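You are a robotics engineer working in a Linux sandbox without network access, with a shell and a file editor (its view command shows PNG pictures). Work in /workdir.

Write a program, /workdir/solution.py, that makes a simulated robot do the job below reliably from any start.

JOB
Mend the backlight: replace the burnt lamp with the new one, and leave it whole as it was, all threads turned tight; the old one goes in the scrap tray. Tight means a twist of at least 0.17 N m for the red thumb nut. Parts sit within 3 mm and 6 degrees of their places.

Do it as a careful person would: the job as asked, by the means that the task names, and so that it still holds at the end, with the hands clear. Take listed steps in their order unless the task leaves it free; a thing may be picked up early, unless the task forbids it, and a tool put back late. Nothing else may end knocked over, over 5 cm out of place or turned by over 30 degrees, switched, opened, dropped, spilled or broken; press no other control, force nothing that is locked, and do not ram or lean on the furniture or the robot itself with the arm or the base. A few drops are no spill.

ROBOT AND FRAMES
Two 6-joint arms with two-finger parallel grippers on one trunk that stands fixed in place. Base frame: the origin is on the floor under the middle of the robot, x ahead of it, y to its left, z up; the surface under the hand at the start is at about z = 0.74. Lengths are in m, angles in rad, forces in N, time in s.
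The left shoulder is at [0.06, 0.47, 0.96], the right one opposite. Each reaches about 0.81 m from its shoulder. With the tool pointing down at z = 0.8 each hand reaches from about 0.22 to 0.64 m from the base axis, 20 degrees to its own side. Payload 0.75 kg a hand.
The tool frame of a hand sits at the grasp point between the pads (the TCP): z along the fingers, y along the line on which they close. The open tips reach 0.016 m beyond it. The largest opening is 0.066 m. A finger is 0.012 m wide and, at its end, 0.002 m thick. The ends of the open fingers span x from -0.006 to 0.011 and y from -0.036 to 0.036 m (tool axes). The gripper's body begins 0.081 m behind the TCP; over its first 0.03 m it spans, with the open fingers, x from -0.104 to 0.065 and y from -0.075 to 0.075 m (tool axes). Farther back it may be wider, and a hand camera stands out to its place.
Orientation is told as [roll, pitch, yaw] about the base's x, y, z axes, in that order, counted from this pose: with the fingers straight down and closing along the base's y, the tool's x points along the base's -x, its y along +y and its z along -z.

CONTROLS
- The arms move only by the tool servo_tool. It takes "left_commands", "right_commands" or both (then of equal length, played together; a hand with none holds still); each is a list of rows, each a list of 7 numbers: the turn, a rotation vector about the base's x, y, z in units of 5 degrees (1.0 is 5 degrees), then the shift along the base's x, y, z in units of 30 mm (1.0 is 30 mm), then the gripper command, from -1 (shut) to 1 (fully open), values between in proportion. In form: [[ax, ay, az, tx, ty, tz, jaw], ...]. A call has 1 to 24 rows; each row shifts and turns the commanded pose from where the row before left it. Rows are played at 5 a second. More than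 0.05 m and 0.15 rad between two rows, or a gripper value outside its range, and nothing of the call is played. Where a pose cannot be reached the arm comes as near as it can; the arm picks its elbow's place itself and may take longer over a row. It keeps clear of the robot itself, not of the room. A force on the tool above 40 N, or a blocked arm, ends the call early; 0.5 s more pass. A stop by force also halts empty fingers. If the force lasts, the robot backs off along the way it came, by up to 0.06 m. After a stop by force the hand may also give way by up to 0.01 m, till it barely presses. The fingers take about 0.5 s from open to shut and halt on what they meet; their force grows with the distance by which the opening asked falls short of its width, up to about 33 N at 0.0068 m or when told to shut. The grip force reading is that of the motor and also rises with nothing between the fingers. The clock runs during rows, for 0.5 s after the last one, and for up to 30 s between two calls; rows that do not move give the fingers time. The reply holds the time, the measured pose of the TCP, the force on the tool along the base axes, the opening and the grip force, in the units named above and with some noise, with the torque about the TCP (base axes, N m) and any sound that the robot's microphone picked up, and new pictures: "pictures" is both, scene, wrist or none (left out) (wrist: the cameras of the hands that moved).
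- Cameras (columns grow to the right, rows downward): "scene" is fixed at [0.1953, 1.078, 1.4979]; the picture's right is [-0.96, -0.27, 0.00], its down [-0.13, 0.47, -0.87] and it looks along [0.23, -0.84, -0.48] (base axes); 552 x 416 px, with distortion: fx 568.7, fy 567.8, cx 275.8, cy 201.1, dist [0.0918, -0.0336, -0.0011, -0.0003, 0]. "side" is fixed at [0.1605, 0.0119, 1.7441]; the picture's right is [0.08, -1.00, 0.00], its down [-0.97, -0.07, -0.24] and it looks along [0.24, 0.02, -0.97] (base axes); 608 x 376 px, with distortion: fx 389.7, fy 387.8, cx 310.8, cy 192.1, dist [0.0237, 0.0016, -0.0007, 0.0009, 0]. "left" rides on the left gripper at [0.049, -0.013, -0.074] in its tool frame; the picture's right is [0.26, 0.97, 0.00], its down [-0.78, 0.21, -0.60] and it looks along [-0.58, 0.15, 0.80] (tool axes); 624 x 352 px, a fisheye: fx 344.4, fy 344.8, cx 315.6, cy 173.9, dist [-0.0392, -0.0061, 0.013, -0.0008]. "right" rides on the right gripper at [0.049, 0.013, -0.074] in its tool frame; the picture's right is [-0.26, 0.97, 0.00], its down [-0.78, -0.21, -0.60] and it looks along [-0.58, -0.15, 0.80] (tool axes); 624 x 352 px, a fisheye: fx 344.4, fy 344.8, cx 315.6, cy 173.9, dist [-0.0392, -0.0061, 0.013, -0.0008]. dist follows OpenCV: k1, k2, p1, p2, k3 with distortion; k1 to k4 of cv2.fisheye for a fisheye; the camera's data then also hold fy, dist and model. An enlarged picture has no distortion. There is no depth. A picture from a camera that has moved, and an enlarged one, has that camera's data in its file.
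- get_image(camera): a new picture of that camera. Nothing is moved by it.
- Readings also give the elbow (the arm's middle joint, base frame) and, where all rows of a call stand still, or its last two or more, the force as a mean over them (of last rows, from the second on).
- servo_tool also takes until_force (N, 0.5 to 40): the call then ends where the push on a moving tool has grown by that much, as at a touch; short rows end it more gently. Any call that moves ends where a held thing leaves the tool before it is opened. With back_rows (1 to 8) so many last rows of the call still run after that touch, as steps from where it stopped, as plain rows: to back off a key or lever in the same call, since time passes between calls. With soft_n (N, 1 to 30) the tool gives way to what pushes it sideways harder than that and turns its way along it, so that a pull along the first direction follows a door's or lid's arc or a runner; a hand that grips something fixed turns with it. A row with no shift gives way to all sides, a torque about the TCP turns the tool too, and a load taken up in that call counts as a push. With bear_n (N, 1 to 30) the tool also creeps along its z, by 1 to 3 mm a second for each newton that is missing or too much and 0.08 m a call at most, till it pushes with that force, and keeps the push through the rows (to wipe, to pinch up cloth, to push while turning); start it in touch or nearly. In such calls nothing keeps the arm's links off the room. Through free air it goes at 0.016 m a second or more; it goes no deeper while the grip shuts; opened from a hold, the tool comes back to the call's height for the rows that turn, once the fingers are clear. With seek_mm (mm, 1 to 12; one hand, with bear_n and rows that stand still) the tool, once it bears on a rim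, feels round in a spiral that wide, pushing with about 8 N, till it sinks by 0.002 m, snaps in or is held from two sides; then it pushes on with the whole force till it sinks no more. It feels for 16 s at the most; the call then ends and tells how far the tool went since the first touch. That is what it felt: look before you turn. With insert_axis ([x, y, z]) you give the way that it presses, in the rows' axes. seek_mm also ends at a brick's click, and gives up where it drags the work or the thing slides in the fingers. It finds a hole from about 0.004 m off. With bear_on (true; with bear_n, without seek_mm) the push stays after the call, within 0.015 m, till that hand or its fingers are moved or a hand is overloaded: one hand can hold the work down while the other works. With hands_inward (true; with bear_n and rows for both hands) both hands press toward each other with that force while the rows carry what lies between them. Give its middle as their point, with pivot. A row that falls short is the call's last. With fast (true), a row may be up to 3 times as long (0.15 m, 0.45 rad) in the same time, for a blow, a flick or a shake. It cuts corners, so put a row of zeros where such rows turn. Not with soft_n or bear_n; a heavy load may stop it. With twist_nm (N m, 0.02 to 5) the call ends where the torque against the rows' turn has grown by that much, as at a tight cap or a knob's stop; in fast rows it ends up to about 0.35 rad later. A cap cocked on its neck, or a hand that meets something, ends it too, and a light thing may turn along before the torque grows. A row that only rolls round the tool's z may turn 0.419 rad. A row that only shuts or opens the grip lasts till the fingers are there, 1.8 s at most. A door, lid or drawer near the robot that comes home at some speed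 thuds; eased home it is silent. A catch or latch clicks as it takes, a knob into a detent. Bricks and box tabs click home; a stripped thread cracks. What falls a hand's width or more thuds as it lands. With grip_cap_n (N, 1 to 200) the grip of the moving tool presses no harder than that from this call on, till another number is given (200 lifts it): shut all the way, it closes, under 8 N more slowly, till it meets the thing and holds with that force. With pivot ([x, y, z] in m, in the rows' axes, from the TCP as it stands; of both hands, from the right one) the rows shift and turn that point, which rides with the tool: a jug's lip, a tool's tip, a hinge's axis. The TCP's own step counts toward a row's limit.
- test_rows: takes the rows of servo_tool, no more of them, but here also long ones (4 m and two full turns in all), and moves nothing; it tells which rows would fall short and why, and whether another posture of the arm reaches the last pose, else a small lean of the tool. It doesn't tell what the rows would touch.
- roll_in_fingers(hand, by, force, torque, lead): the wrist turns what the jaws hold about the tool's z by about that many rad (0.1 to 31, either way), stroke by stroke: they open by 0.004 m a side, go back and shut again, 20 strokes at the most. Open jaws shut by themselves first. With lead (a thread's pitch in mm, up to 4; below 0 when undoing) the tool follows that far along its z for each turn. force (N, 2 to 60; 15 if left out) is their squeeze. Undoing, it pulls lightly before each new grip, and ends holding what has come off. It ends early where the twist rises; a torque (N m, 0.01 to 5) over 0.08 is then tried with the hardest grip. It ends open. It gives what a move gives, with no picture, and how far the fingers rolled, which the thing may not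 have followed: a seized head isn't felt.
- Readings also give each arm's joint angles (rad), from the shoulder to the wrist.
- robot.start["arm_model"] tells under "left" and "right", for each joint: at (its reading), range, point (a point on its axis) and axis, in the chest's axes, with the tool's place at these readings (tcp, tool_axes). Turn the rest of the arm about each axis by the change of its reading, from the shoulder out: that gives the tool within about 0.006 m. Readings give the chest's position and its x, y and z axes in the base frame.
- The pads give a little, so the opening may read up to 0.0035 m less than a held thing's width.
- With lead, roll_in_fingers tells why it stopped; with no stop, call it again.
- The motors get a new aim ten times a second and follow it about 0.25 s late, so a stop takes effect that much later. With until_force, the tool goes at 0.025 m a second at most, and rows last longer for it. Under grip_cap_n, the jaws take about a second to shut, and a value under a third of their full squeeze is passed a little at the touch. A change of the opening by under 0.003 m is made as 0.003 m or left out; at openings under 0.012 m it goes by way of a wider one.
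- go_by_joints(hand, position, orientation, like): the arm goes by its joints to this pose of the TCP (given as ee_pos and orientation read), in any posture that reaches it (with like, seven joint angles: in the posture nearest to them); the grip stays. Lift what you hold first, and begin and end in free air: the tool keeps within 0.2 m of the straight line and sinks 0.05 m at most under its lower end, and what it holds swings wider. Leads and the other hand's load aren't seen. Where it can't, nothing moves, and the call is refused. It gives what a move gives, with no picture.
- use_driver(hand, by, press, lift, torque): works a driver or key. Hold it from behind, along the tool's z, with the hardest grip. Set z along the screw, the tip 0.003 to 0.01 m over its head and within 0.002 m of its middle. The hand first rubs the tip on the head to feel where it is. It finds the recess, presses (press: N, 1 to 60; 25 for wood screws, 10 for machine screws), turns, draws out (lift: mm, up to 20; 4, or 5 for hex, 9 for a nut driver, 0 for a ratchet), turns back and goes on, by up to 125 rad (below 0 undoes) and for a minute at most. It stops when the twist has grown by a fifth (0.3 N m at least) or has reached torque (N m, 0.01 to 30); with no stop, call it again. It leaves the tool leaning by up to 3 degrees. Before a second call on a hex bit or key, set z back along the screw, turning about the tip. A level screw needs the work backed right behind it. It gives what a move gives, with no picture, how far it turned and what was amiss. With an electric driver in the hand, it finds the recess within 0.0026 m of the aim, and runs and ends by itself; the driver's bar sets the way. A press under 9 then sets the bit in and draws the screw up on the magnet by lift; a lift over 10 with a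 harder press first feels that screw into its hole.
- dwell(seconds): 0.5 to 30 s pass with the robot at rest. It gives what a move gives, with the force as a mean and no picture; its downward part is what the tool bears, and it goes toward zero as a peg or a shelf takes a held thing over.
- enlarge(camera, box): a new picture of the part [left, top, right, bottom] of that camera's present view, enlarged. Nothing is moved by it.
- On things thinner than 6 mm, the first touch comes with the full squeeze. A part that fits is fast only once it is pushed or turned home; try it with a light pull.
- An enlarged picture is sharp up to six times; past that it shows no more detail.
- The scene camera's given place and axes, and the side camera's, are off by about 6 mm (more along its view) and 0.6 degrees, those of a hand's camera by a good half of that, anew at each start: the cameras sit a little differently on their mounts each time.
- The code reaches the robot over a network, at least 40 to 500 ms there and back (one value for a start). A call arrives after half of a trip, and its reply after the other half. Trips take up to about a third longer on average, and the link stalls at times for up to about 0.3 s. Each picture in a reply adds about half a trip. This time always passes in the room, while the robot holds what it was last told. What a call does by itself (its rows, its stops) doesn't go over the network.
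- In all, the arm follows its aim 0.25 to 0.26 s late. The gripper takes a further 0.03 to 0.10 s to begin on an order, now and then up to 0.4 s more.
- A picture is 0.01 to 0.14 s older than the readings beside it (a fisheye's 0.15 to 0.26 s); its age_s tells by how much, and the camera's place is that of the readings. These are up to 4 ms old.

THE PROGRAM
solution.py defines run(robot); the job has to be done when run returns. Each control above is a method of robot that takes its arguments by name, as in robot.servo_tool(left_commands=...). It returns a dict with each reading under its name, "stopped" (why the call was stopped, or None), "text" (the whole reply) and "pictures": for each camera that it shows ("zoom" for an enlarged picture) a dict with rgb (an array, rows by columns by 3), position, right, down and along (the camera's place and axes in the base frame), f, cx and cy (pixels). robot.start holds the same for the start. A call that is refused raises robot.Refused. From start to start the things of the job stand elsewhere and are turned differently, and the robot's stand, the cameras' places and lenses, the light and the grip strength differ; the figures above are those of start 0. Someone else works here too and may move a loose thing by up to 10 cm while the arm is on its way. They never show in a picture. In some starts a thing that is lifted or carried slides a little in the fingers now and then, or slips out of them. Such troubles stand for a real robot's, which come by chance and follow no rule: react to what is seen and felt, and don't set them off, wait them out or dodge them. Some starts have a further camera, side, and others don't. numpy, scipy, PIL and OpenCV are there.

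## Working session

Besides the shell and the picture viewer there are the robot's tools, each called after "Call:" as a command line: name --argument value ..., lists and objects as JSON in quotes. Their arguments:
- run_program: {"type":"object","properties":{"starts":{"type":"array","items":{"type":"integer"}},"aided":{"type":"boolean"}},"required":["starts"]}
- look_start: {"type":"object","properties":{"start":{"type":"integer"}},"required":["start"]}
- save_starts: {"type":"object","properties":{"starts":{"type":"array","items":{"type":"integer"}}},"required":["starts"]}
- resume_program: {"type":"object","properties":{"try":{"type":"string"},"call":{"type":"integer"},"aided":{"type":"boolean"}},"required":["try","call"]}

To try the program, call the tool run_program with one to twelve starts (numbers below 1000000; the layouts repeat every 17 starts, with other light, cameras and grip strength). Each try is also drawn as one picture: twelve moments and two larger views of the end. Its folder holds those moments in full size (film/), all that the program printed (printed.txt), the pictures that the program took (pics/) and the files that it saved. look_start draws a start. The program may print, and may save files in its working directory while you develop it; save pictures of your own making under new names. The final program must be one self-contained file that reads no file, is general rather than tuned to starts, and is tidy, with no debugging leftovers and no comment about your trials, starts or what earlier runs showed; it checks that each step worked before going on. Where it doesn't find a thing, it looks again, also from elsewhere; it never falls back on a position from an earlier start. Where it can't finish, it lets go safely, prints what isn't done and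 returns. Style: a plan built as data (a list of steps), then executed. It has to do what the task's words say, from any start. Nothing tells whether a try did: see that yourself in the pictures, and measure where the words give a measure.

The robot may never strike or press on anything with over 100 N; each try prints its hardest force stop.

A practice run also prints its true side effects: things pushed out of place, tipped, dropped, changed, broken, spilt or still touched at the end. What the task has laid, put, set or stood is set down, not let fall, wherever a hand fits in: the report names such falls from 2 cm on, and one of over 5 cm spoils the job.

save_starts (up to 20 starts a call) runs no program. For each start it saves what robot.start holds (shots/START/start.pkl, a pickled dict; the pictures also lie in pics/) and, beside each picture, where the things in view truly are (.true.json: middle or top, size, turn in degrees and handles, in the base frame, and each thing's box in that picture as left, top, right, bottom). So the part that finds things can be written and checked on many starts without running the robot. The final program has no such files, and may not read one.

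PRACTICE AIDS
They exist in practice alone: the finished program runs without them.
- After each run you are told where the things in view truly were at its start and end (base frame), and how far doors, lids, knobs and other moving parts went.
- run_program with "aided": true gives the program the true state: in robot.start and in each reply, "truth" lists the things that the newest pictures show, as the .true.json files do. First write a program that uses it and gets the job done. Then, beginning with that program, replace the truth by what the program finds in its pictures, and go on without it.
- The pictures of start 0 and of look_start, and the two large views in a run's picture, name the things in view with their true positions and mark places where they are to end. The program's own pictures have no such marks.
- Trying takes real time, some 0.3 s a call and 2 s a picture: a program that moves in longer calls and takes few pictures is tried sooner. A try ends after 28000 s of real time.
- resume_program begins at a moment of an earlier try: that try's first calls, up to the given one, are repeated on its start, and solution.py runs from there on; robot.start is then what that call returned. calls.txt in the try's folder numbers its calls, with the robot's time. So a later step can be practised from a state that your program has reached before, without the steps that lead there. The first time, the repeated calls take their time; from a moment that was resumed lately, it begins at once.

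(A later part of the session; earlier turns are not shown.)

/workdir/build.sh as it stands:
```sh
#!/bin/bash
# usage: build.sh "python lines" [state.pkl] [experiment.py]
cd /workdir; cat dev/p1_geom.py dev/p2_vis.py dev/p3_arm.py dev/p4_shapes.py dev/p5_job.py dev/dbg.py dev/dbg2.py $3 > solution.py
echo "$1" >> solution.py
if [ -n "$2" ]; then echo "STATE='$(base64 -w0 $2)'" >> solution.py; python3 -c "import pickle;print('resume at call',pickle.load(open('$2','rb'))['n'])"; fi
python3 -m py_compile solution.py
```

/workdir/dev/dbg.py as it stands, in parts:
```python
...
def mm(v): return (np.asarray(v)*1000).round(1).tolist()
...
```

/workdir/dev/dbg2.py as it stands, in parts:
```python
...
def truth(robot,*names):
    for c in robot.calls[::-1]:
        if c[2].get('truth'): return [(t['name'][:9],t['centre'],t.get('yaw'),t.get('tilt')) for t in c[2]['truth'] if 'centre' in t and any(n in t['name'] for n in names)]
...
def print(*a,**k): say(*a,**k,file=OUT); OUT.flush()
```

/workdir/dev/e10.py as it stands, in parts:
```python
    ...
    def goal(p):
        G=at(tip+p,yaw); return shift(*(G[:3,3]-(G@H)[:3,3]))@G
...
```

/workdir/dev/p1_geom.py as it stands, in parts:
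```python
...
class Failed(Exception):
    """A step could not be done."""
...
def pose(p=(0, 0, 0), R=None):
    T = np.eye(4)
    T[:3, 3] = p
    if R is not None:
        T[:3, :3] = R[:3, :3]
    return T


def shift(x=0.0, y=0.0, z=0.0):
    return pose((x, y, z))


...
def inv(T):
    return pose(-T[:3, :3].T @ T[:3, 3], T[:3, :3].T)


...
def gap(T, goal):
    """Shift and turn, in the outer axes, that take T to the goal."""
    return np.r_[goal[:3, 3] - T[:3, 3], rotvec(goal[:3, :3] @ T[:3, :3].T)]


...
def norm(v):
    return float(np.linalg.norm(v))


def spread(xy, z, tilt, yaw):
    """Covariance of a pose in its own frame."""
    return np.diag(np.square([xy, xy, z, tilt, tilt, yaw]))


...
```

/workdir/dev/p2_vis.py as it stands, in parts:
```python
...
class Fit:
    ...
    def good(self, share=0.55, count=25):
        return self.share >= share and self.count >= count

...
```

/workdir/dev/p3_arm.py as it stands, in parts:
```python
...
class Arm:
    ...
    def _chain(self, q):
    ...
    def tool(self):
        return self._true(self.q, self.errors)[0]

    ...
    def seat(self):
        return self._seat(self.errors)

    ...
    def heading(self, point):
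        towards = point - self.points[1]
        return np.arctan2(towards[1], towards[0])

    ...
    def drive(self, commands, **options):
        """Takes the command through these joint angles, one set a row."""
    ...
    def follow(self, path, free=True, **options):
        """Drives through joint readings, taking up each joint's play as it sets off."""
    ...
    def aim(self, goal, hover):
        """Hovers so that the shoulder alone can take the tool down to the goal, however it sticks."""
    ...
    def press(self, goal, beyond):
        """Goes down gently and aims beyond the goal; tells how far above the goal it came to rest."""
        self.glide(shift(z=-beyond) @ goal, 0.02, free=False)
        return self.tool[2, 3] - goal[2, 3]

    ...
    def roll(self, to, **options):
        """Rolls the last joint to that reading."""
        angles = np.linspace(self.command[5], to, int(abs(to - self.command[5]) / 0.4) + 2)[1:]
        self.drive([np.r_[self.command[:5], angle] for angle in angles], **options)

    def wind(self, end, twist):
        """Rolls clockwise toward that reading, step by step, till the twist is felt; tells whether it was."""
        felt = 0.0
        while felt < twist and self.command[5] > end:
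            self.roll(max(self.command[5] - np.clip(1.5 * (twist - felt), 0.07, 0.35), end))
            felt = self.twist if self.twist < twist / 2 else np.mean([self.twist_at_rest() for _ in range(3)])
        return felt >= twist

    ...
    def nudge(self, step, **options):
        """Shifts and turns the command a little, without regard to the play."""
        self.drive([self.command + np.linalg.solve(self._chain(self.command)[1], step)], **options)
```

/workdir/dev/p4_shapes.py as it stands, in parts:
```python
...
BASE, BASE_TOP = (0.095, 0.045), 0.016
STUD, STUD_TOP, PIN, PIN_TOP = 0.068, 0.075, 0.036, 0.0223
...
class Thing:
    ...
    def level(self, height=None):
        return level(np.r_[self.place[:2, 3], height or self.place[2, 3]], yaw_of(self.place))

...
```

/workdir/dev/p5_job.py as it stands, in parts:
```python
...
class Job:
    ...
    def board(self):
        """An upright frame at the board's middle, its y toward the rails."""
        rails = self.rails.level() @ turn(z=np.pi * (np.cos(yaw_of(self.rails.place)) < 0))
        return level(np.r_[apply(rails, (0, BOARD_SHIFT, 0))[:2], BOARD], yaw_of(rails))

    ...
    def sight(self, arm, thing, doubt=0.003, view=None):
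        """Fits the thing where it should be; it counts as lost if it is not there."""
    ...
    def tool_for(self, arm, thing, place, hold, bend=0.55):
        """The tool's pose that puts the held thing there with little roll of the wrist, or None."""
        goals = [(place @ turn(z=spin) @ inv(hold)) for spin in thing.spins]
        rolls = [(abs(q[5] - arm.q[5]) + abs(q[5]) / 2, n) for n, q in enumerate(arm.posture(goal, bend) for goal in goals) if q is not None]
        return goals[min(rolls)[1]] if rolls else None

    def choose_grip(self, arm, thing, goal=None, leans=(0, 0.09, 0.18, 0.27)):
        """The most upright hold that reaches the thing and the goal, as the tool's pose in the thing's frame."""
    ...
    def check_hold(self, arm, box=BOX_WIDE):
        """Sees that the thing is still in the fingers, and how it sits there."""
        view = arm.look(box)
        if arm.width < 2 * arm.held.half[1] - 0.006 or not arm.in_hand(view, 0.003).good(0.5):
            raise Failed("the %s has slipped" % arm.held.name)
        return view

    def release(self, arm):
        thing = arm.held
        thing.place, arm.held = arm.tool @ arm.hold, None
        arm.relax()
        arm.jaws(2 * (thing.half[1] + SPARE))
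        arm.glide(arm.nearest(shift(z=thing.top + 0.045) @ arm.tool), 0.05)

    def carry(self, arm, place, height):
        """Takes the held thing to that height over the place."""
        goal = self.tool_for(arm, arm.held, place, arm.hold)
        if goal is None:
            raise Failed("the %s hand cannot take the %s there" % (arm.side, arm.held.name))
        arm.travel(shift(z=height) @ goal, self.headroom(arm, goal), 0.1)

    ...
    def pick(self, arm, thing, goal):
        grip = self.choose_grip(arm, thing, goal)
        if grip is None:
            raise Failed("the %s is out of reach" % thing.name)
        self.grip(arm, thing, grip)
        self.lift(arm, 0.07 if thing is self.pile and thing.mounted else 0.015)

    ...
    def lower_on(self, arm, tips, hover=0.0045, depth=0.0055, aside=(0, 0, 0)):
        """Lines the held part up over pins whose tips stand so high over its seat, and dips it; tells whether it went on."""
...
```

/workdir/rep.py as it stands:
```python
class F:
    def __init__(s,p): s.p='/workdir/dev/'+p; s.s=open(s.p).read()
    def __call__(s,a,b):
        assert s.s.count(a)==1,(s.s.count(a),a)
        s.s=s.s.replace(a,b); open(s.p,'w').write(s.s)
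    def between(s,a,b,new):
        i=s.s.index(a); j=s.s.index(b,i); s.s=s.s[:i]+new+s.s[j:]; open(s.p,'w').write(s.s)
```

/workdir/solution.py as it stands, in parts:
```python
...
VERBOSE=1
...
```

```bash
cd /workdir; python3 - <<'EOF'
from rep import F
f=F('p3_arm.py')
f('''    def glide(self, goal, speed=0.15, **options):
        """Takes the TCP to the goal in a straight line, easing in and out."""
''','''    def line(self, goal, speed):
        """Joint readings that take the TCP to the goal in a straight line, easing in and out."""
''')
f('''        self.follow(path, **options)

    def posture''','''        return path

    def glide(self, goal, speed=0.15, free=True):
        self.follow(self.line(goal, speed), free)

    def posture''')
f('''        """Slides a gripped thing over the board; aims beyond the goal by as much as it lags."""
        self.glide(goal, 0.04, free=False)
''','''        """Slides a gripped thing over the board. A push outward bends the arm down, so it is aimed higher."""
        way = goal[:2, 3] - self.tool[:2, 3]
        rise = 0.012 * max(np.cos(np.arctan2(way[1], way[0]) - self.heading(goal[:3, 3])), 0)
        self.follow([q + rise * np.linalg.inv(self._chain(q)[1])[:, 2] for q in self.line(goal, 0.04)], free=False)
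''')
f.between('''    def wind(self''','''    def nudge(''','''    def wind(self, end, twist):
        """Rolls clockwise toward that reading, step by step, till it twice meets the twist; tells whether it did."""
        felt, met = 0.0, 0
        while met < 2 and self.command[5] > end:
            self.roll(max(self.command[5] - np.clip(1.5 * (twist - felt), 0.07, 0.35), end))
            felt = self.twist
            if felt > twist / 2:
                self.rest()
                felt = (felt + self.twist) / 2
            met += felt >= twist
        return met == 2

    def wiggle(self):
        """Stirs the fingertips round and rolls them to and fro, so that a part pressed on a pin finds its way."""
        angles = np.linspace(0, 4 * np.pi, 17)[1:]
        stir = [np.sin(a / 4) * np.array([0, 0, 0, 0.012 * np.cos(a), 0.012 * np.sin(a), 0.15 * np.sin(a)]) for a in angles]
        self.drive(self.command + np.array(stir))

''')
f=F('p5_job.py')
f.between('''        for _ in range(4):
            miss = gap(self.base.level(), goal)''','''            grip = self.choose_grip(arm, self.base, goal)''','''        for allowed in (within, within, 1.5 * within, 0.01):
            miss = gap(self.base.level(), goal)
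            if norm(miss[:2]) < allowed and abs(miss[5]) < 10 * allowed:
                return
''')
f("TIGHT = 0.27","TIGHT = 0.28")
f("if height > 0.0016:","if height > 0.002:")
f('''    ("check the near thumb nut again", Job.tighten, "near_nut"),
''','')
EOF
cat > dev/e23.py <<'EOF'
def experiment(job):
    arm,base=job.left,job.base; robot=arm.robot; nut=job.far_nut; tip=0.011
    job.pick(arm,nut,base.place@nut.seat); job.carry(arm,base.place@nut.seat,tip+0.014)
    def rest(): job.sight(arm,base,0.002); r=inv(base.place@nut.seat)@arm.tool@arm.hold; return r[:3,3]-[0,0,tip]
    job.lower_on(arm,tip,0.008,0.006,(0,0.007,0))
    view=job.sight(arm,base,0.002); r=inv(base.place@nut.seat)@arm.tool@arm.hold; r[2,3]=tip; view.doubt=spread(1e-5,1e-5,1e-5,1e-5)
    fit=nut.fit(view,base.place@nut.seat@r,0.003,1e-5); arm.hold=pose((inv(arm.tool)@fit.place)[:3,3],arm.hold); arm.glide(shift(z=0.005)@arm.tool,0.03)
    for aside in [(0,0),(1,0),(-1,0),(0,1),(0,-1),(1.7,0),(-1.7,0),(0,1.7),(0,-1.7),(0,0)]:
        job.lower_on(arm,tip,0.0045,0.007,np.r_[aside,0]*0.001); a=rest(); b=a
        if a[2]>-0.0035: arm.wiggle(); b=rest()
        say(aside,mm(a),mm(b),[t[3] for t in truth(robot,'thumb') if t[1][2]>0.822])
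        arm.glide(shift(z=0.0045-b[2])@arm.tool,0.03)
EOF
./build.sh "VERBOSE=1" runs/036_start14/state_14.pkl dev/e23.py
```

```text
resume at call 755
```

Call:
resume_program --try "036_start14" --call 755 --aided true

```text
start 14: the program ran to its end; ended at 1532 s after 398 calls; force stops 0; side effects: lb base was pushed out of place; lb nut1 is still touched; picture: runs/038_start14/film.png
truly, at the start (base frame, m): new lamp middle [0.327, -0.275, 0.753], turned -17.0 degrees; white reflector middle [0.475, 0.04, 0.774], turned -90.0 degrees; blue diffuser frame middle [0.475, 0.04, 0.788], turned -90.0 degrees; opal pane middle [0.475, 0.04, 0.796], turned -90.0 degrees; wooden field frame middle [0.475, 0.04, 0.806], turned -90.0 degrees; red thumb nut middle [0.475, 0.108, 0.819], turned -90.0 degrees; red thumb nut middle [0.475, -0.028, 0.819], turned -90.0 degrees; scrap tray top [0.495, -0.178, 0.752], turned 150.0 degrees; repair kit board middle [0.45, 0.04, 0.748], turned -90.0 degrees; backlight base middle [0.475, 0.04, 0.786], turned -90.0 degrees; scrap tray middle [0.495, -0.178, 0.76], turned -30.0 degrees; backlight leaflet middle [0.725, 0.013, 0.873], turned -89.0 degrees
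truly, at the end (base frame, m): new lamp middle [0.346, 0.119, 0.769], turned -107.0 degrees; white reflector middle [0.346, 0.119, 0.774], turned -107.0 degrees; blue diffuser frame middle [0.346, 0.119, 0.788], turned -107.0 degrees; opal pane middle [0.346, 0.119, 0.796], turned -107.0 degrees; wooden field frame middle [0.346, 0.119, 0.806], turned -107.0 degrees; red thumb nut middle [0.366, 0.184, 0.819], turned -99.0 degrees; red thumb nut middle [0.326, 0.054, 0.825], turned -76.0 degrees; burnt lamp middle [0.498, -0.175, 0.757], turned 149.0 degrees; scrap tray top [0.495, -0.178, 0.752], turned 150.0 degrees; backlight base middle [0.346, 0.119, 0.786], turned -107.0 degrees; repair kit board middle [0.449, 0.042, 0.748], turned -90.0 degrees; scrap tray middle [0.495, -0.178, 0.76], turned -30.0 degrees; backlight leaflet middle [0.725, 0.013, 0.873], turned -89.0 degrees
(0, 0) [0.5, 1.0, -1.4] [-0.8, -0.1, -5.3] [0]
(1, 0) [-0.6, 0.0, -4.9] [-0.6, 0.0, -4.9] [0]
(-1, 0) [-0.8, -0.5, -4.0] [-0.8, -0.5, -4.0] [0]
(0, 1) [-0.8, -0.7, -3.8] [-0.8, -0.7, -3.8] [0]
(0, -1) [-0.8, -0.9, -3.6] [-0.8, -0.9, -3.6] [0]
(1.7, 0) [-0.8, -1.1, -3.3] [-0.8, -1.1, -3.3] [0]
(-1.7, 0) [-0.9, -1.3, -3.1] [-1.0, -1.3, -3.1] [0]
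(0, 1.7) [-1.0, -1.5, -2.8] [-1.0, -1.5, -2.8] [0]
(0, -1.7) [-1.1, -1.7, -2.6] [-1.2, -1.7, -2.6] [0]
(0, 0) [-1.2, -1.8, -2.4] [-1.2, -1.8, -2.4] [0]
```

```bash
cd /workdir; python3 - <<'EOF'
from rep import F
f=F('p3_arm.py')
f("0.012 * np.sin(a), 0.15 * np.sin(a)])","0.012 * np.sin(a), 0])")
f("Stirs the fingertips round and rolls them to and fro, so that","Stirs the fingertips round, so that")
EOF
./build.sh "VERBOSE=1" runs/036_start14/state_14.pkl dev/e23.py
```

```text
resume at call 755
```

Call:
resume_program --try "036_start14" --call 755 --aided true

```text
start 14: the program ran to its end; ended at 1371 s after 245 calls; force stops 0; side effects: lb base was pushed out of place; lb nut1 is still touched; picture: runs/039_start14/film.png
truly, at the start (base frame, m): new lamp middle [0.327, -0.275, 0.753], turned -17.0 degrees; white reflector middle [0.475, 0.04, 0.774], turned -90.0 degrees; blue diffuser frame middle [0.475, 0.04, 0.788], turned -90.0 degrees; opal pane middle [0.475, 0.04, 0.796], turned -90.0 degrees; wooden field frame middle [0.475, 0.04, 0.806], turned -90.0 degrees; red thumb nut middle [0.475, 0.108, 0.819], turned -90.0 degrees; red thumb nut middle [0.475, -0.028, 0.819], turned -90.0 degrees; scrap tray top [0.495, -0.178, 0.752], turned 150.0 degrees; repair kit board middle [0.45, 0.04, 0.748], turned -90.0 degrees; backlight base middle [0.475, 0.04, 0.786], turned -90.0 degrees; scrap tray middle [0.495, -0.178, 0.76], turned -30.0 degrees; backlight leaflet middle [0.725, 0.013, 0.873], turned -89.0 degrees
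truly, at the end (base frame, m): white reflector middle [0.371, 0.116, 0.774], turned -94.0 degrees; blue diffuser frame middle [0.371, 0.116, 0.788], turned -94.0 degrees; opal pane middle [0.371, 0.116, 0.796], turned -94.0 degrees; wooden field frame middle [0.371, 0.116, 0.806], turned -94.0 degrees; red thumb nut middle [0.375, 0.184, 0.819], turned -86.0 degrees; red thumb nut middle [0.369, 0.047, 0.833], turned -57.0 degrees; burnt lamp middle [0.498, -0.175, 0.757], turned 149.0 degrees; scrap tray top [0.495, -0.178, 0.752], turned 150.0 degrees; backlight base middle [0.371, 0.116, 0.786], turned -94.0 degrees; repair kit board middle [0.45, 0.04, 0.748], turned -90.0 degrees; scrap tray middle [0.495, -0.178, 0.76], turned -30.0 degrees; backlight leaflet middle [0.725, 0.013, 0.873], turned -89.0 degrees
(0, 0) [-0.4, 0.3, -3.2] [-0.5, 0.1, -5.1] [0]
(1, 0) [-0.5, 0.0, -5.0] [-0.5, 0.0, -5.0] [0]
(-1, 0) [1.2, 2.1, 0.5] [-0.6, -0.0, -5.0] [0]
(0, 1) [-1.0, -0.4, -4.0] [-1.0, -0.4, -4.0] [1]
(0, -1) [-0.7, -0.1, -4.2] [-0.7, -0.1, -4.2] [1]
(1.7, 0) [-1.0, -0.4, -3.7] [-1.0, -0.4, -3.7] [1]
(-1.7, 0) [-0.0, 0.8, -0.5] [-0.6, -0.2, -4.8] [0]
(0, 1.7) [-2.6, 1.5, 0.7] [-1.1, -0.5, -3.7] [1]
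(0, -1.7) [2.0, -0.6, 0.8] [0.5, -0.1, -0.4] [1]
(0, 0) [-0.8, -0.3, -3.0] [-0.6, -0.3, -4.7] [0]
```

```bash
cd /workdir; python3 - <<'EOF'
from rep import F
f=F('p5_job.py')
f.between('''    def lower_on(self''','''    def fit_lamp''','''    def over_seat(self, arm):
        """The held part's pose from its seat; the pile hides the base, so for it the readings must do."""
        if arm.held is not self.pile:
            self.sight(arm, self.base, 0.002)
        return inv(self.base.place @ arm.held.seat) @ arm.tool @ arm.hold

    def dip(self, arm, tips, hover, aside=(0, 0, 0)):
        """Lines the held part up over pins whose tips stand so high above its seat, and lowers it on them."""
        thing = arm.held
        for _ in range(2):
            view = self.check_hold(arm)
            if thing is not self.pile:
                self.sight(arm, self.base, 0.002, view)
            goal = self.tool_for(arm, thing, self.base.place @ thing.seat @ shift(z=tips), arm.hold, 0.42) @ pose(aside)
            arm.aim(goal, hover)
        arm.dip(goal[2, 3] - (0.009 if thing is self.pile else 0.007))

    def thread_on(self, arm, tips):
        """Gets the held part started on its pins; after a miss it tries a little to each side."""
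        enough = tips - (0.0045 if arm.held is self.pile else 0.003)
        for x, y in ((0, 0), (0, 0), (1, 0), (-1, 0), (0, 1), (0, -1)):
            self.dip(arm, tips, 0.005, (0.0015 * x, 0.0015 * y, 0))
            if self.over_seat(arm)[2, 3] < enough - 0.0005:
                return
            arm.wiggle()
            if self.over_seat(arm)[2, 3] < enough:
                return
            arm.glide(shift(z=0.007) @ arm.tool, 0.03)
        raise Failed("the %s does not go on" % arm.held.name)

''')
f.between('''        for _ in range(5):
            if self.lower_on(arm, PIN_TOP''','''        arm.press(self.tool_for(arm, lamp''','''        self.thread_on(arm, PIN_TOP - BASE_TOP)
''')
f.between('''        for aside in [(0, 0, 0)] * 2''','''        goal = self.tool_for(arm, pile, self.base.place @ pile.seat''','''        self.thread_on(arm, tips)
''')
f.between('''        for number in range(6):
            if self.lower_on(arm, tip,''','''        self.release(arm)
        if abs(self.nut_height''','''        self.dip(arm, tip, 0.008, (0, 0.007, 0))
        view = self.sight(arm, self.base, 0.002)
        rest = inv(self.base.place @ nut.seat) @ arm.tool @ arm.hold
        rest[2, 3], view.doubt = tip, spread(1e-5, 1e-5, 1e-5, 1e-5)
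        fit = nut.fit(view, self.base.place @ nut.seat @ rest, 0.003, 1e-5)
        if fit.good(0.6):
            arm.hold = pose((inv(arm.tool) @ fit.place)[:3, 3], arm.hold)
        arm.glide(shift(z=0.006) @ arm.tool, 0.03)
        self.thread_on(arm, tip)
''')
f=F('dbg2.py')
f.between("_lo=Job.lower_on","import builtins",'''_os=Job.over_seat
def _os2(s,arm):
    r=_os(s,arm)
    if VERBOSE: print('   #%d over seat'%arm.robot.n,mm(r[:3,3]),'hold',mm(arm.hold[:3,3]))
    return r
Job.over_seat=_os2
''')
EOF
./build.sh "VERBOSE=1; TRIES=3"
```

```text
(no output)
```

Call:
run_program --starts '[5,7,8,11,13,15]' --aided true

```text
start 5: the program ran to its end; ended at 1100 s after 922 calls; force stops 0; side effects: none; picture: runs/040_start5/film.png
truly, at the start (base frame, m): new lamp middle [0.332, -0.128, 0.753], turned -9.0 degrees; white reflector middle [0.475, 0.04, 0.774], turned -90.0 degrees; blue diffuser frame middle [0.475, 0.04, 0.788], turned -90.0 degrees; opal pane middle [0.475, 0.04, 0.796], turned -90.0 degrees; wooden field frame middle [0.475, 0.04, 0.806], turned -90.0 degrees; red thumb nut middle [0.475, 0.108, 0.819], turned -90.0 degrees; red thumb nut middle [0.475, -0.028, 0.819], turned -90.0 degrees; scrap tray top [0.491, -0.179, 0.752], turned -85.0 degrees; repair kit board middle [0.45, 0.04, 0.748], turned -90.0 degrees; backlight base middle [0.475, 0.04, 0.786], turned -90.0 degrees; scrap tray middle [0.491, -0.179, 0.76], turned 95.0 degrees; backlight leaflet middle [0.747, 0.069, 0.873], turned -86.0 degrees
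truly, at the end (base frame, m): new lamp middle [0.472, 0.04, 0.769], turned -91.0 degrees; white reflector middle [0.472, 0.04, 0.774], turned -91.0 degrees; blue diffuser frame middle [0.472, 0.04, 0.788], turned -91.0 degrees; opal pane middle [0.472, 0.04, 0.796], turned -91.0 degrees; wooden field frame middle [0.472, 0.04, 0.806], turned -91.0 degrees; red thumb nut middle [0.473, 0.108, 0.819], turned -84.0 degrees; red thumb nut middle [0.471, -0.028, 0.819], turned -83.0 degrees; burnt lamp middle [0.494, -0.177, 0.757], turned -85.0 degrees; scrap tray top [0.491, -0.179, 0.752], turned -85.0 degrees; scrap tray middle [0.491, -0.179, 0.76], turned 95.0 degrees; repair kit board middle [0.45, 0.039, 0.748], turned -90.0 degrees; backlight base middle [0.472, 0.04, 0.786], turned -91.0 degrees
done #922

start 7: the program ran to its end; ended at 1091 s after 875 calls; force stops 0; side effects: none; picture: runs/040_start7/film.png
truly, at the start (base frame, m): new lamp middle [0.32, -0.27, 0.753], turned -130.0 degrees; white reflector middle [0.475, 0.04, 0.774], turned -90.0 degrees; blue diffuser frame middle [0.475, 0.04, 0.788], turned -90.0 degrees; opal pane middle [0.475, 0.04, 0.796], turned -90.0 degrees; wooden field frame middle [0.475, 0.04, 0.806], turned -90.0 degrees; red thumb nut middle [0.475, 0.108, 0.819], turned -90.0 degrees; red thumb nut middle [0.475, -0.028, 0.819], turned -90.0 degrees; scrap tray top [0.52, -0.195, 0.752], turned 90.0 degrees; repair kit board middle [0.45, 0.04, 0.748], turned -90.0 degrees; backlight base middle [0.475, 0.04, 0.786], turned -90.0 degrees; scrap tray middle [0.52, -0.195, 0.76], turned -90.0 degrees; backlight leaflet middle [0.743, 0.041, 0.873], turned -83.0 degrees
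truly, at the end (base frame, m): new lamp middle [0.473, 0.039, 0.769], turned 91.0 degrees; white reflector middle [0.473, 0.04, 0.774], turned -89.0 degrees; blue diffuser frame middle [0.473, 0.04, 0.788], turned -89.0 degrees; opal pane middle [0.473, 0.04, 0.796], turned -89.0 degrees; wooden field frame middle [0.473, 0.04, 0.806], turned -89.0 degrees; red thumb nut middle [0.472, 0.108, 0.819], turned -79.0 degrees; red thumb nut middle [0.474, -0.028, 0.819], turned -88.0 degrees; burnt lamp middle [0.521, -0.196, 0.757], turned -90.0 degrees; scrap tray top [0.52, -0.195, 0.752], turned 90.0 degrees; scrap tray middle [0.52, -0.195, 0.76], turned -90.0 degrees; repair kit board middle [0.45, 0.04, 0.748], turned -90.0 degrees; backlight base middle [0.473, 0.04, 0.786], turned -89.0 degrees
done #875

start 8: the program ran to its end; ended at 1123 s after 862 calls; force stops 0; side effects: none; picture: runs/040_start8/film.png
truly, at the start (base frame, m): new lamp middle [0.326, -0.227, 0.753], turned 42.0 degrees; white reflector middle [0.475, 0.04, 0.774], turned -90.0 degrees; blue diffuser frame middle [0.475, 0.04, 0.788], turned -90.0 degrees; opal pane middle [0.475, 0.04, 0.796], turned -90.0 degrees; wooden field frame middle [0.475, 0.04, 0.806], turned -90.0 degrees; red thumb nut middle [0.475, 0.108, 0.819], turned -90.0 degrees; red thumb nut middle [0.475, -0.028, 0.819], turned -90.0 degrees; scrap tray top [0.52, -0.195, 0.752], turned 90.0 degrees; repair kit board middle [0.45, 0.04, 0.748], turned -90.0 degrees; scrap tray middle [0.52, -0.195, 0.76], turned -90.0 degrees; backlight base middle [0.475, 0.04, 0.786], turned -90.0 degrees; backlight leaflet middle [0.755, 0.021, 0.873], turned -78.0 degrees
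truly, at the end (base frame, m): new lamp middle [0.474, 0.039, 0.769], turned -89.0 degrees; white reflector middle [0.474, 0.039, 0.774], turned -89.0 degrees; blue diffuser frame middle [0.474, 0.039, 0.788], turned -89.0 degrees; opal pane middle [0.474, 0.039, 0.796], turned -89.0 degrees; wooden field frame middle [0.474, 0.039, 0.806], turned -89.0 degrees; red thumb nut middle [0.473, 0.107, 0.819], turned -80.0 degrees; red thumb nut middle [0.475, -0.029, 0.819], turned -103.0 degrees; burnt lamp middle [0.521, -0.195, 0.757], turned -90.0 degrees; scrap tray top [0.52, -0.195, 0.752], turned 90.0 degrees; scrap tray middle [0.52, -0.195, 0.76], turned -90.0 degrees; repair kit board middle [0.45, 0.04, 0.748], turned -90.0 degrees; backlight base middle [0.474, 0.039, 0.786], turned -89.0 degrees
done #862

start 11: the program ran to its end; ended at 1454 s after 1146 calls; force stops 0; side effects: none; picture: runs/040_start11/film.png
truly, at the start (base frame, m): new lamp middle [0.337, -0.189, 0.753], turned 40.0 degrees; white reflector middle [0.475, 0.14, 0.774], turned -90.0 degrees; blue diffuser frame middle [0.475, 0.14, 0.788], turned -90.0 degrees; opal pane middle [0.475, 0.14, 0.796], turned -90.0 degrees; wooden field frame middle [0.475, 0.14, 0.806], turned -90.0 degrees; red thumb nut middle [0.475, 0.208, 0.819], turned -90.0 degrees; red thumb nut middle [0.475, 0.072, 0.819], turned -90.0 degrees; scrap tray top [0.52, -0.095, 0.752], turned 90.0 degrees; scrap tray middle [0.52, -0.095, 0.76], turned -90.0 degrees; repair kit board middle [0.45, 0.14, 0.748], turned -90.0 degrees; backlight base middle [0.475, 0.14, 0.786], turned -90.0 degrees
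truly, at the end (base frame, m): new lamp middle [0.477, 0.141, 0.769], turned -88.0 degrees; white reflector middle [0.477, 0.141, 0.774], turned -88.0 degrees; blue diffuser frame middle [0.477, 0.141, 0.788], turned -88.0 degrees; opal pane middle [0.477, 0.141, 0.796], turned -88.0 degrees; wooden field frame middle [0.477, 0.141, 0.806], turned -88.0 degrees; red thumb nut middle [0.475, 0.209, 0.819], turned -77.0 degrees; red thumb nut middle [0.478, 0.073, 0.819], turned -95.0 degrees; burnt lamp middle [0.522, -0.097, 0.757], turned -91.0 degrees; scrap tray top [0.52, -0.095, 0.752], turned 90.0 degrees; repair kit board middle [0.45, 0.14, 0.748], turned -90.0 degrees; backlight base middle [0.476, 0.141, 0.786], turned -88.0 degrees; scrap tray middle [0.52, -0.095, 0.76], turned -90.0 degrees
!! step 4 #100 the new lamp is not where it was
!! step 12 #734 the thumb nut does not go on
done #1146

start 13: the program ran to its end; ended at 1094 s after 891 calls; force stops 0; side effects: none; picture: runs/040_start13/film.png
truly, at the start (base frame, m): new lamp middle [0.31, -0.119, 0.753], turned 99.0 degrees; white reflector middle [0.475, 0.14, 0.774], turned -90.0 degrees; blue diffuser frame middle [0.475, 0.14, 0.788], turned -90.0 degrees; opal pane middle [0.475, 0.14, 0.796], turned -90.0 degrees; wooden field frame middle [0.475, 0.14, 0.806], turned -90.0 degrees; red thumb nut middle [0.475, 0.208, 0.819], turned -90.0 degrees; red thumb nut middle [0.475, 0.072, 0.819], turned -90.0 degrees; scrap tray top [0.457, -0.109, 0.752], turned -96.0 degrees; backlight base middle [0.475, 0.14, 0.786], turned -90.0 degrees; repair kit board middle [0.45, 0.14, 0.748], turned -90.0 degrees; scrap tray middle [0.457, -0.109, 0.76], turned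 84.0 degrees
truly, at the end (base frame, m): new lamp middle [0.476, 0.141, 0.769], turned -90.0 degrees; white reflector middle [0.476, 0.141, 0.774], turned -90.0 degrees; blue diffuser frame middle [0.476, 0.141, 0.788], turned -90.0 degrees; opal pane middle [0.476, 0.141, 0.796], turned -90.0 degrees; wooden field frame middle [0.476, 0.141, 0.806], turned -90.0 degrees; red thumb nut middle [0.476, 0.209, 0.819], turned -56.0 degrees; red thumb nut middle [0.476, 0.073, 0.819], turned -90.0 degrees; burnt lamp middle [0.457, -0.11, 0.757], turned -96.0 degrees; scrap tray top [0.457, -0.109, 0.752], turned -96.0 degrees; repair kit board middle [0.45, 0.14, 0.748], turned -90.0 degrees; backlight base middle [0.476, 0.141, 0.786], turned -90.0 degrees; scrap tray middle [0.457, -0.109, 0.76], turned 84.0 degrees
done #891

start 15: the program ran to its end; ended at 596 s after 450 calls; force stops 0; side effects: lb base was pushed out of place; picture: runs/040_start15/film.png
truly, at the start (base frame, m): new lamp middle [0.295, -0.266, 0.753], turned -40.0 degrees; white reflector middle [0.425, 0.04, 0.774], turned -90.0 degrees; blue diffuser frame middle [0.425, 0.04, 0.788], turned -90.0 degrees; opal pane middle [0.425, 0.04, 0.796], turned -90.0 degrees; wooden field frame middle [0.425, 0.04, 0.806], turned -90.0 degrees; red thumb nut middle [0.425, 0.108, 0.819], turned -90.0 degrees; red thumb nut middle [0.425, -0.028, 0.819], turned -90.0 degrees; scrap tray top [0.47, -0.195, 0.752], turned 90.0 degrees; backlight base middle [0.425, 0.04, 0.786], turned -90.0 degrees; repair kit board middle [0.4, 0.04, 0.748], turned -90.0 degrees; scrap tray middle [0.47, -0.195, 0.76], turned -90.0 degrees; backlight leaflet middle [0.691, 0.036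, 0.873], turned -87.0 degrees
truly, at the end (base frame, m): new lamp middle [0.265, 0.11, 0.753], turned -91.0 degrees; white reflector middle [0.481, 0.269, 0.766], turned -90.0 degrees; blue diffuser frame middle [0.481, 0.269, 0.78], turned -90.0 degrees; opal pane middle [0.481, 0.269, 0.788], turned -90.0 degrees; wooden field frame middle [0.481, 0.269, 0.798], turned -90.0 degrees; red thumb nut middle [0.366, 0.271, 0.755], turned -15.0 degrees; red thumb nut middle [0.263, 0.031, 0.755], turned -37.0 degrees; burnt lamp middle [0.376, 0.105, 0.769], turned -90.0 degrees; scrap tray top [0.47, -0.195, 0.752], turned 90.0 degrees; scrap tray middle [0.47, -0.195, 0.76], turned -90.0 degrees; backlight base middle [0.377, 0.105, 0.786], turned -90.0 degrees; repair kit board middle [0.4, 0.04, 0.748], turned -90.0 degrees
!! step 9 #367 the left hand was stopped: stopped in row 4 (left hand): the held thing left the tool; the commanded pose is n
!! step 9 #409 the burnt lamp is nowhere to be seen
!! step 9 #448 the burnt lamp is nowhere to be seen
GAVE UP
```

```bash
cd /workdir; for d in runs/040*; do echo $d; grep -h "in hand\|sight\|press\|!!" $d/log.txt | cut -c1-150 | head -12; done; sed -n '/== 12/,/== 13/p' runs/040_start11/log.txt | cut -c1-100 | head -40; grep -h "wind" runs/040*/log.txt | sed 's/.*\(h[-0-9.]* wind\)/\1/' | tr '\n' ';'
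```

```text
runs/040_start11
   #100 sight l new lamp (354.6 -15.0 748.3|0.3 t0.1) 0.0 0
  !! #100 Failed('the new lamp is not where it was') at [('lay_lamp_ready', 1173), ('bring', 1121), ('pick', 1127), ('grip', 1063), ('locate', 1053), 
  !! #734 Failed('the thumb nut does not go on') at [('put_on_nut', 1361), ('thread_on', 1308)]
runs/040_start13
runs/040_start15
  !! #367 Stopped('the left hand was stopped: stopped in row 4 (left hand): the held thing left the tool; the commanded pose is now the measured one')
  !! #409 Failed('the burnt lamp is nowhere to be seen') at [('recover', 1410), ('find', 973)]
  !! #448 Failed('the burnt lamp is nowhere to be seen') at [('recover', 1410), ('find', 973)]
runs/040_start5
   #78 in hand new lamp [-2.0, 0.0, 0.1] [-0.4, -0.17, -0.59] 0.95 214 w 0.0331
   #345 in hand pile of frames [0.5, 0.4, 1.4] [-0.02, 0.15, 0.4] 0.89 155 w 0.055
   #420 sight r burnt lamp (487.5 -173.6 751.8|-83.7 t0.1) 0.75 128
   #439 in hand new lamp [-2.6, -0.0, 0.7] [0.0, -0.35, 0.38] 0.96 215 w 0.0331
   #529 in hand thumb nut [-1.0, 1.7, 0.0] [-0.0, -0.0, -0.0] 1.0 40 w 0.0228
   #683 in hand thumb nut [-2.3, -0.1, 0.0] [-0.0, -0.0, -0.0] 1.0 42 w 0.0233
runs/040_start7
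runs/040_start8
   #680 in hand thumb nut [-1.2, -1.2, 0.0] [0.0, 0.0, 0.0] 1.0 41 w 0.0231
== 12 #570 put the near thumb nut on its stud
   #624 over seat [0.4, 2.4, 14.3] hold [7.0, -0.4, 17.1]
   #627 over seat [0.9, 3.1, 14.0] hold [7.0, -0.4, 17.1]
   #643 over seat [0.4, 1.8, 14.0] hold [6.8, -0.6, 17.1]
   #646 over seat [1.5, 3.2, 13.7] hold [6.8, -0.6, 17.1]
   #662 over seat [-0.5, -2.2, 9.8] hold [6.9, -0.6, 17.1]
   #665 over seat [-0.4, -2.3, 9.7] hold [6.9, -0.6, 17.1]
   #681 over seat [1.3, 2.5, 13.7] hold [6.9, -0.6, 17.1]
   #684 over seat [2.3, 3.8, 13.4] hold [6.9, -0.6, 17.1]
   #700 over seat [-0.5, 2.3, 13.5] hold [7.0, -0.7, 17.1]
   #703 over seat [0.9, 3.4, 13.2] hold [7.0, -0.7, 17.1]
   #730 over seat [2.3, 0.8, 13.2] hold [7.1, -0.7, 17.1]
   #733 over seat [3.3, 2.1, 13.0] hold [7.1, -0.7, 17.1]
  !! #734 Failed('the thumb nut does not go on') at [('put_on_nut', 1361), ('thread_on', 1308)]
   #814 over seat [-0.1, -0.7, 5.6] hold [2.0, -0.0, 21.4]
h5.6 == 13 #819 screw it down tight
h1.3 wind 2.8>-2.51 True tz0.30 lag0.036;h1.3 wind 2.8>-2.14 True tz0.32 lag0.037;h1.9 wind 2.8>-2.80 False tz0.01 lag0.001;h1.1 wind 2.8>-2.09 True tz0.32 lag0.037;h1.2 wind 2.8>-2.05 True tz0.33 lag0.031;h1.4 wind 2.8>-2.80 False tz0.05 lag0.006;h0.5 wind 2.8>-1.82 True tz0.26 lag0.027;h1.7 wind 2.8>-2.80 False tz0.02 lag0.008;h0.8 wind 2.8>-2.19 True tz0.29 lag0.036;h1.9 wind 2.8>-2.80 False tz0.02 lag0.007;h0.9 wind 2.8>-2.33 True tz0.27 lag0.044;h1.6 wind 2.8>-2.80 False tz0.06 lag0.013;h0.8 wind 2.8>-2.32 True tz0.33 lag0.039;h1.2 wind 2.8>-1.87 True tz0.31 lag0.040;h1.4 wind 2.8>-2.59 True tz0.34 lag0.040;
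```

```bash
cd /workdir; for d in runs/040*; do echo $d; sed -n '/== 10/,$p' $d/log.txt | grep "over seat\|^== 1[0124]" | sed 's/.*over seat//; s/hold.*//; s/^== \([0-9]*\).*/|\1/' | tr -d '\n' | cut -c1-330; echo; done
```

```text
runs/040_start11
|10 [-0.1, -0.4, 0.3] |11 [-1.0, -1.8, 51.0] |12 [0.4, 2.4, 14.3]  [0.9, 3.1, 14.0]  [0.4, 1.8, 14.0]  [1.5, 3.2, 13.7]  [-0.5, -2.2, 9.8]  [-0.4, -2.3, 9.7]  [1.3, 2.5, 13.7]  [2.3, 3.8, 13.4]  [-0.5, 2.3, 13.5]  [0.9, 3.4, 13.2]  [2.3, 0.8, 13.2]  [3.3, 2.1, 13.0]  [-0.1, -0.7, 5.6] |14 [-0.6, 1.8, 10.9]  [0.0, 2.3, 10.9]  [-0

runs/040_start13
|10 [-0.2, -0.4, 1.9] |11 [-1.4, -2.1, 51.7] |12 [-0.1, -0.1, 5.4] |14 [-0.3, -0.8, 5.5] 

runs/040_start15

runs/040_start5
|10 [-0.3, -0.4, -0.5] |11 [-0.5, -0.1, 50.6] |12 [-0.0, 0.6, 5.7] |14 [-0.1, 0.2, 5.6] 

runs/040_start7
|10 [-0.2, -0.4, 2.9]  [-0.2, -0.4, 0.7] |11 [-1.3, -0.0, 53.2] |12 [-0.3, -0.2, 5.8] |14 [-0.5, -0.3, 7.2] 

runs/040_start8
|10 [-0.0, -0.4, 1.5] |11 [-0.7, -1.2, 51.5] |12 [0.0, 0.1, 9.5]  [-0.5, -0.8, 5.7] |14 [-0.5, -0.3, 5.7] 
```

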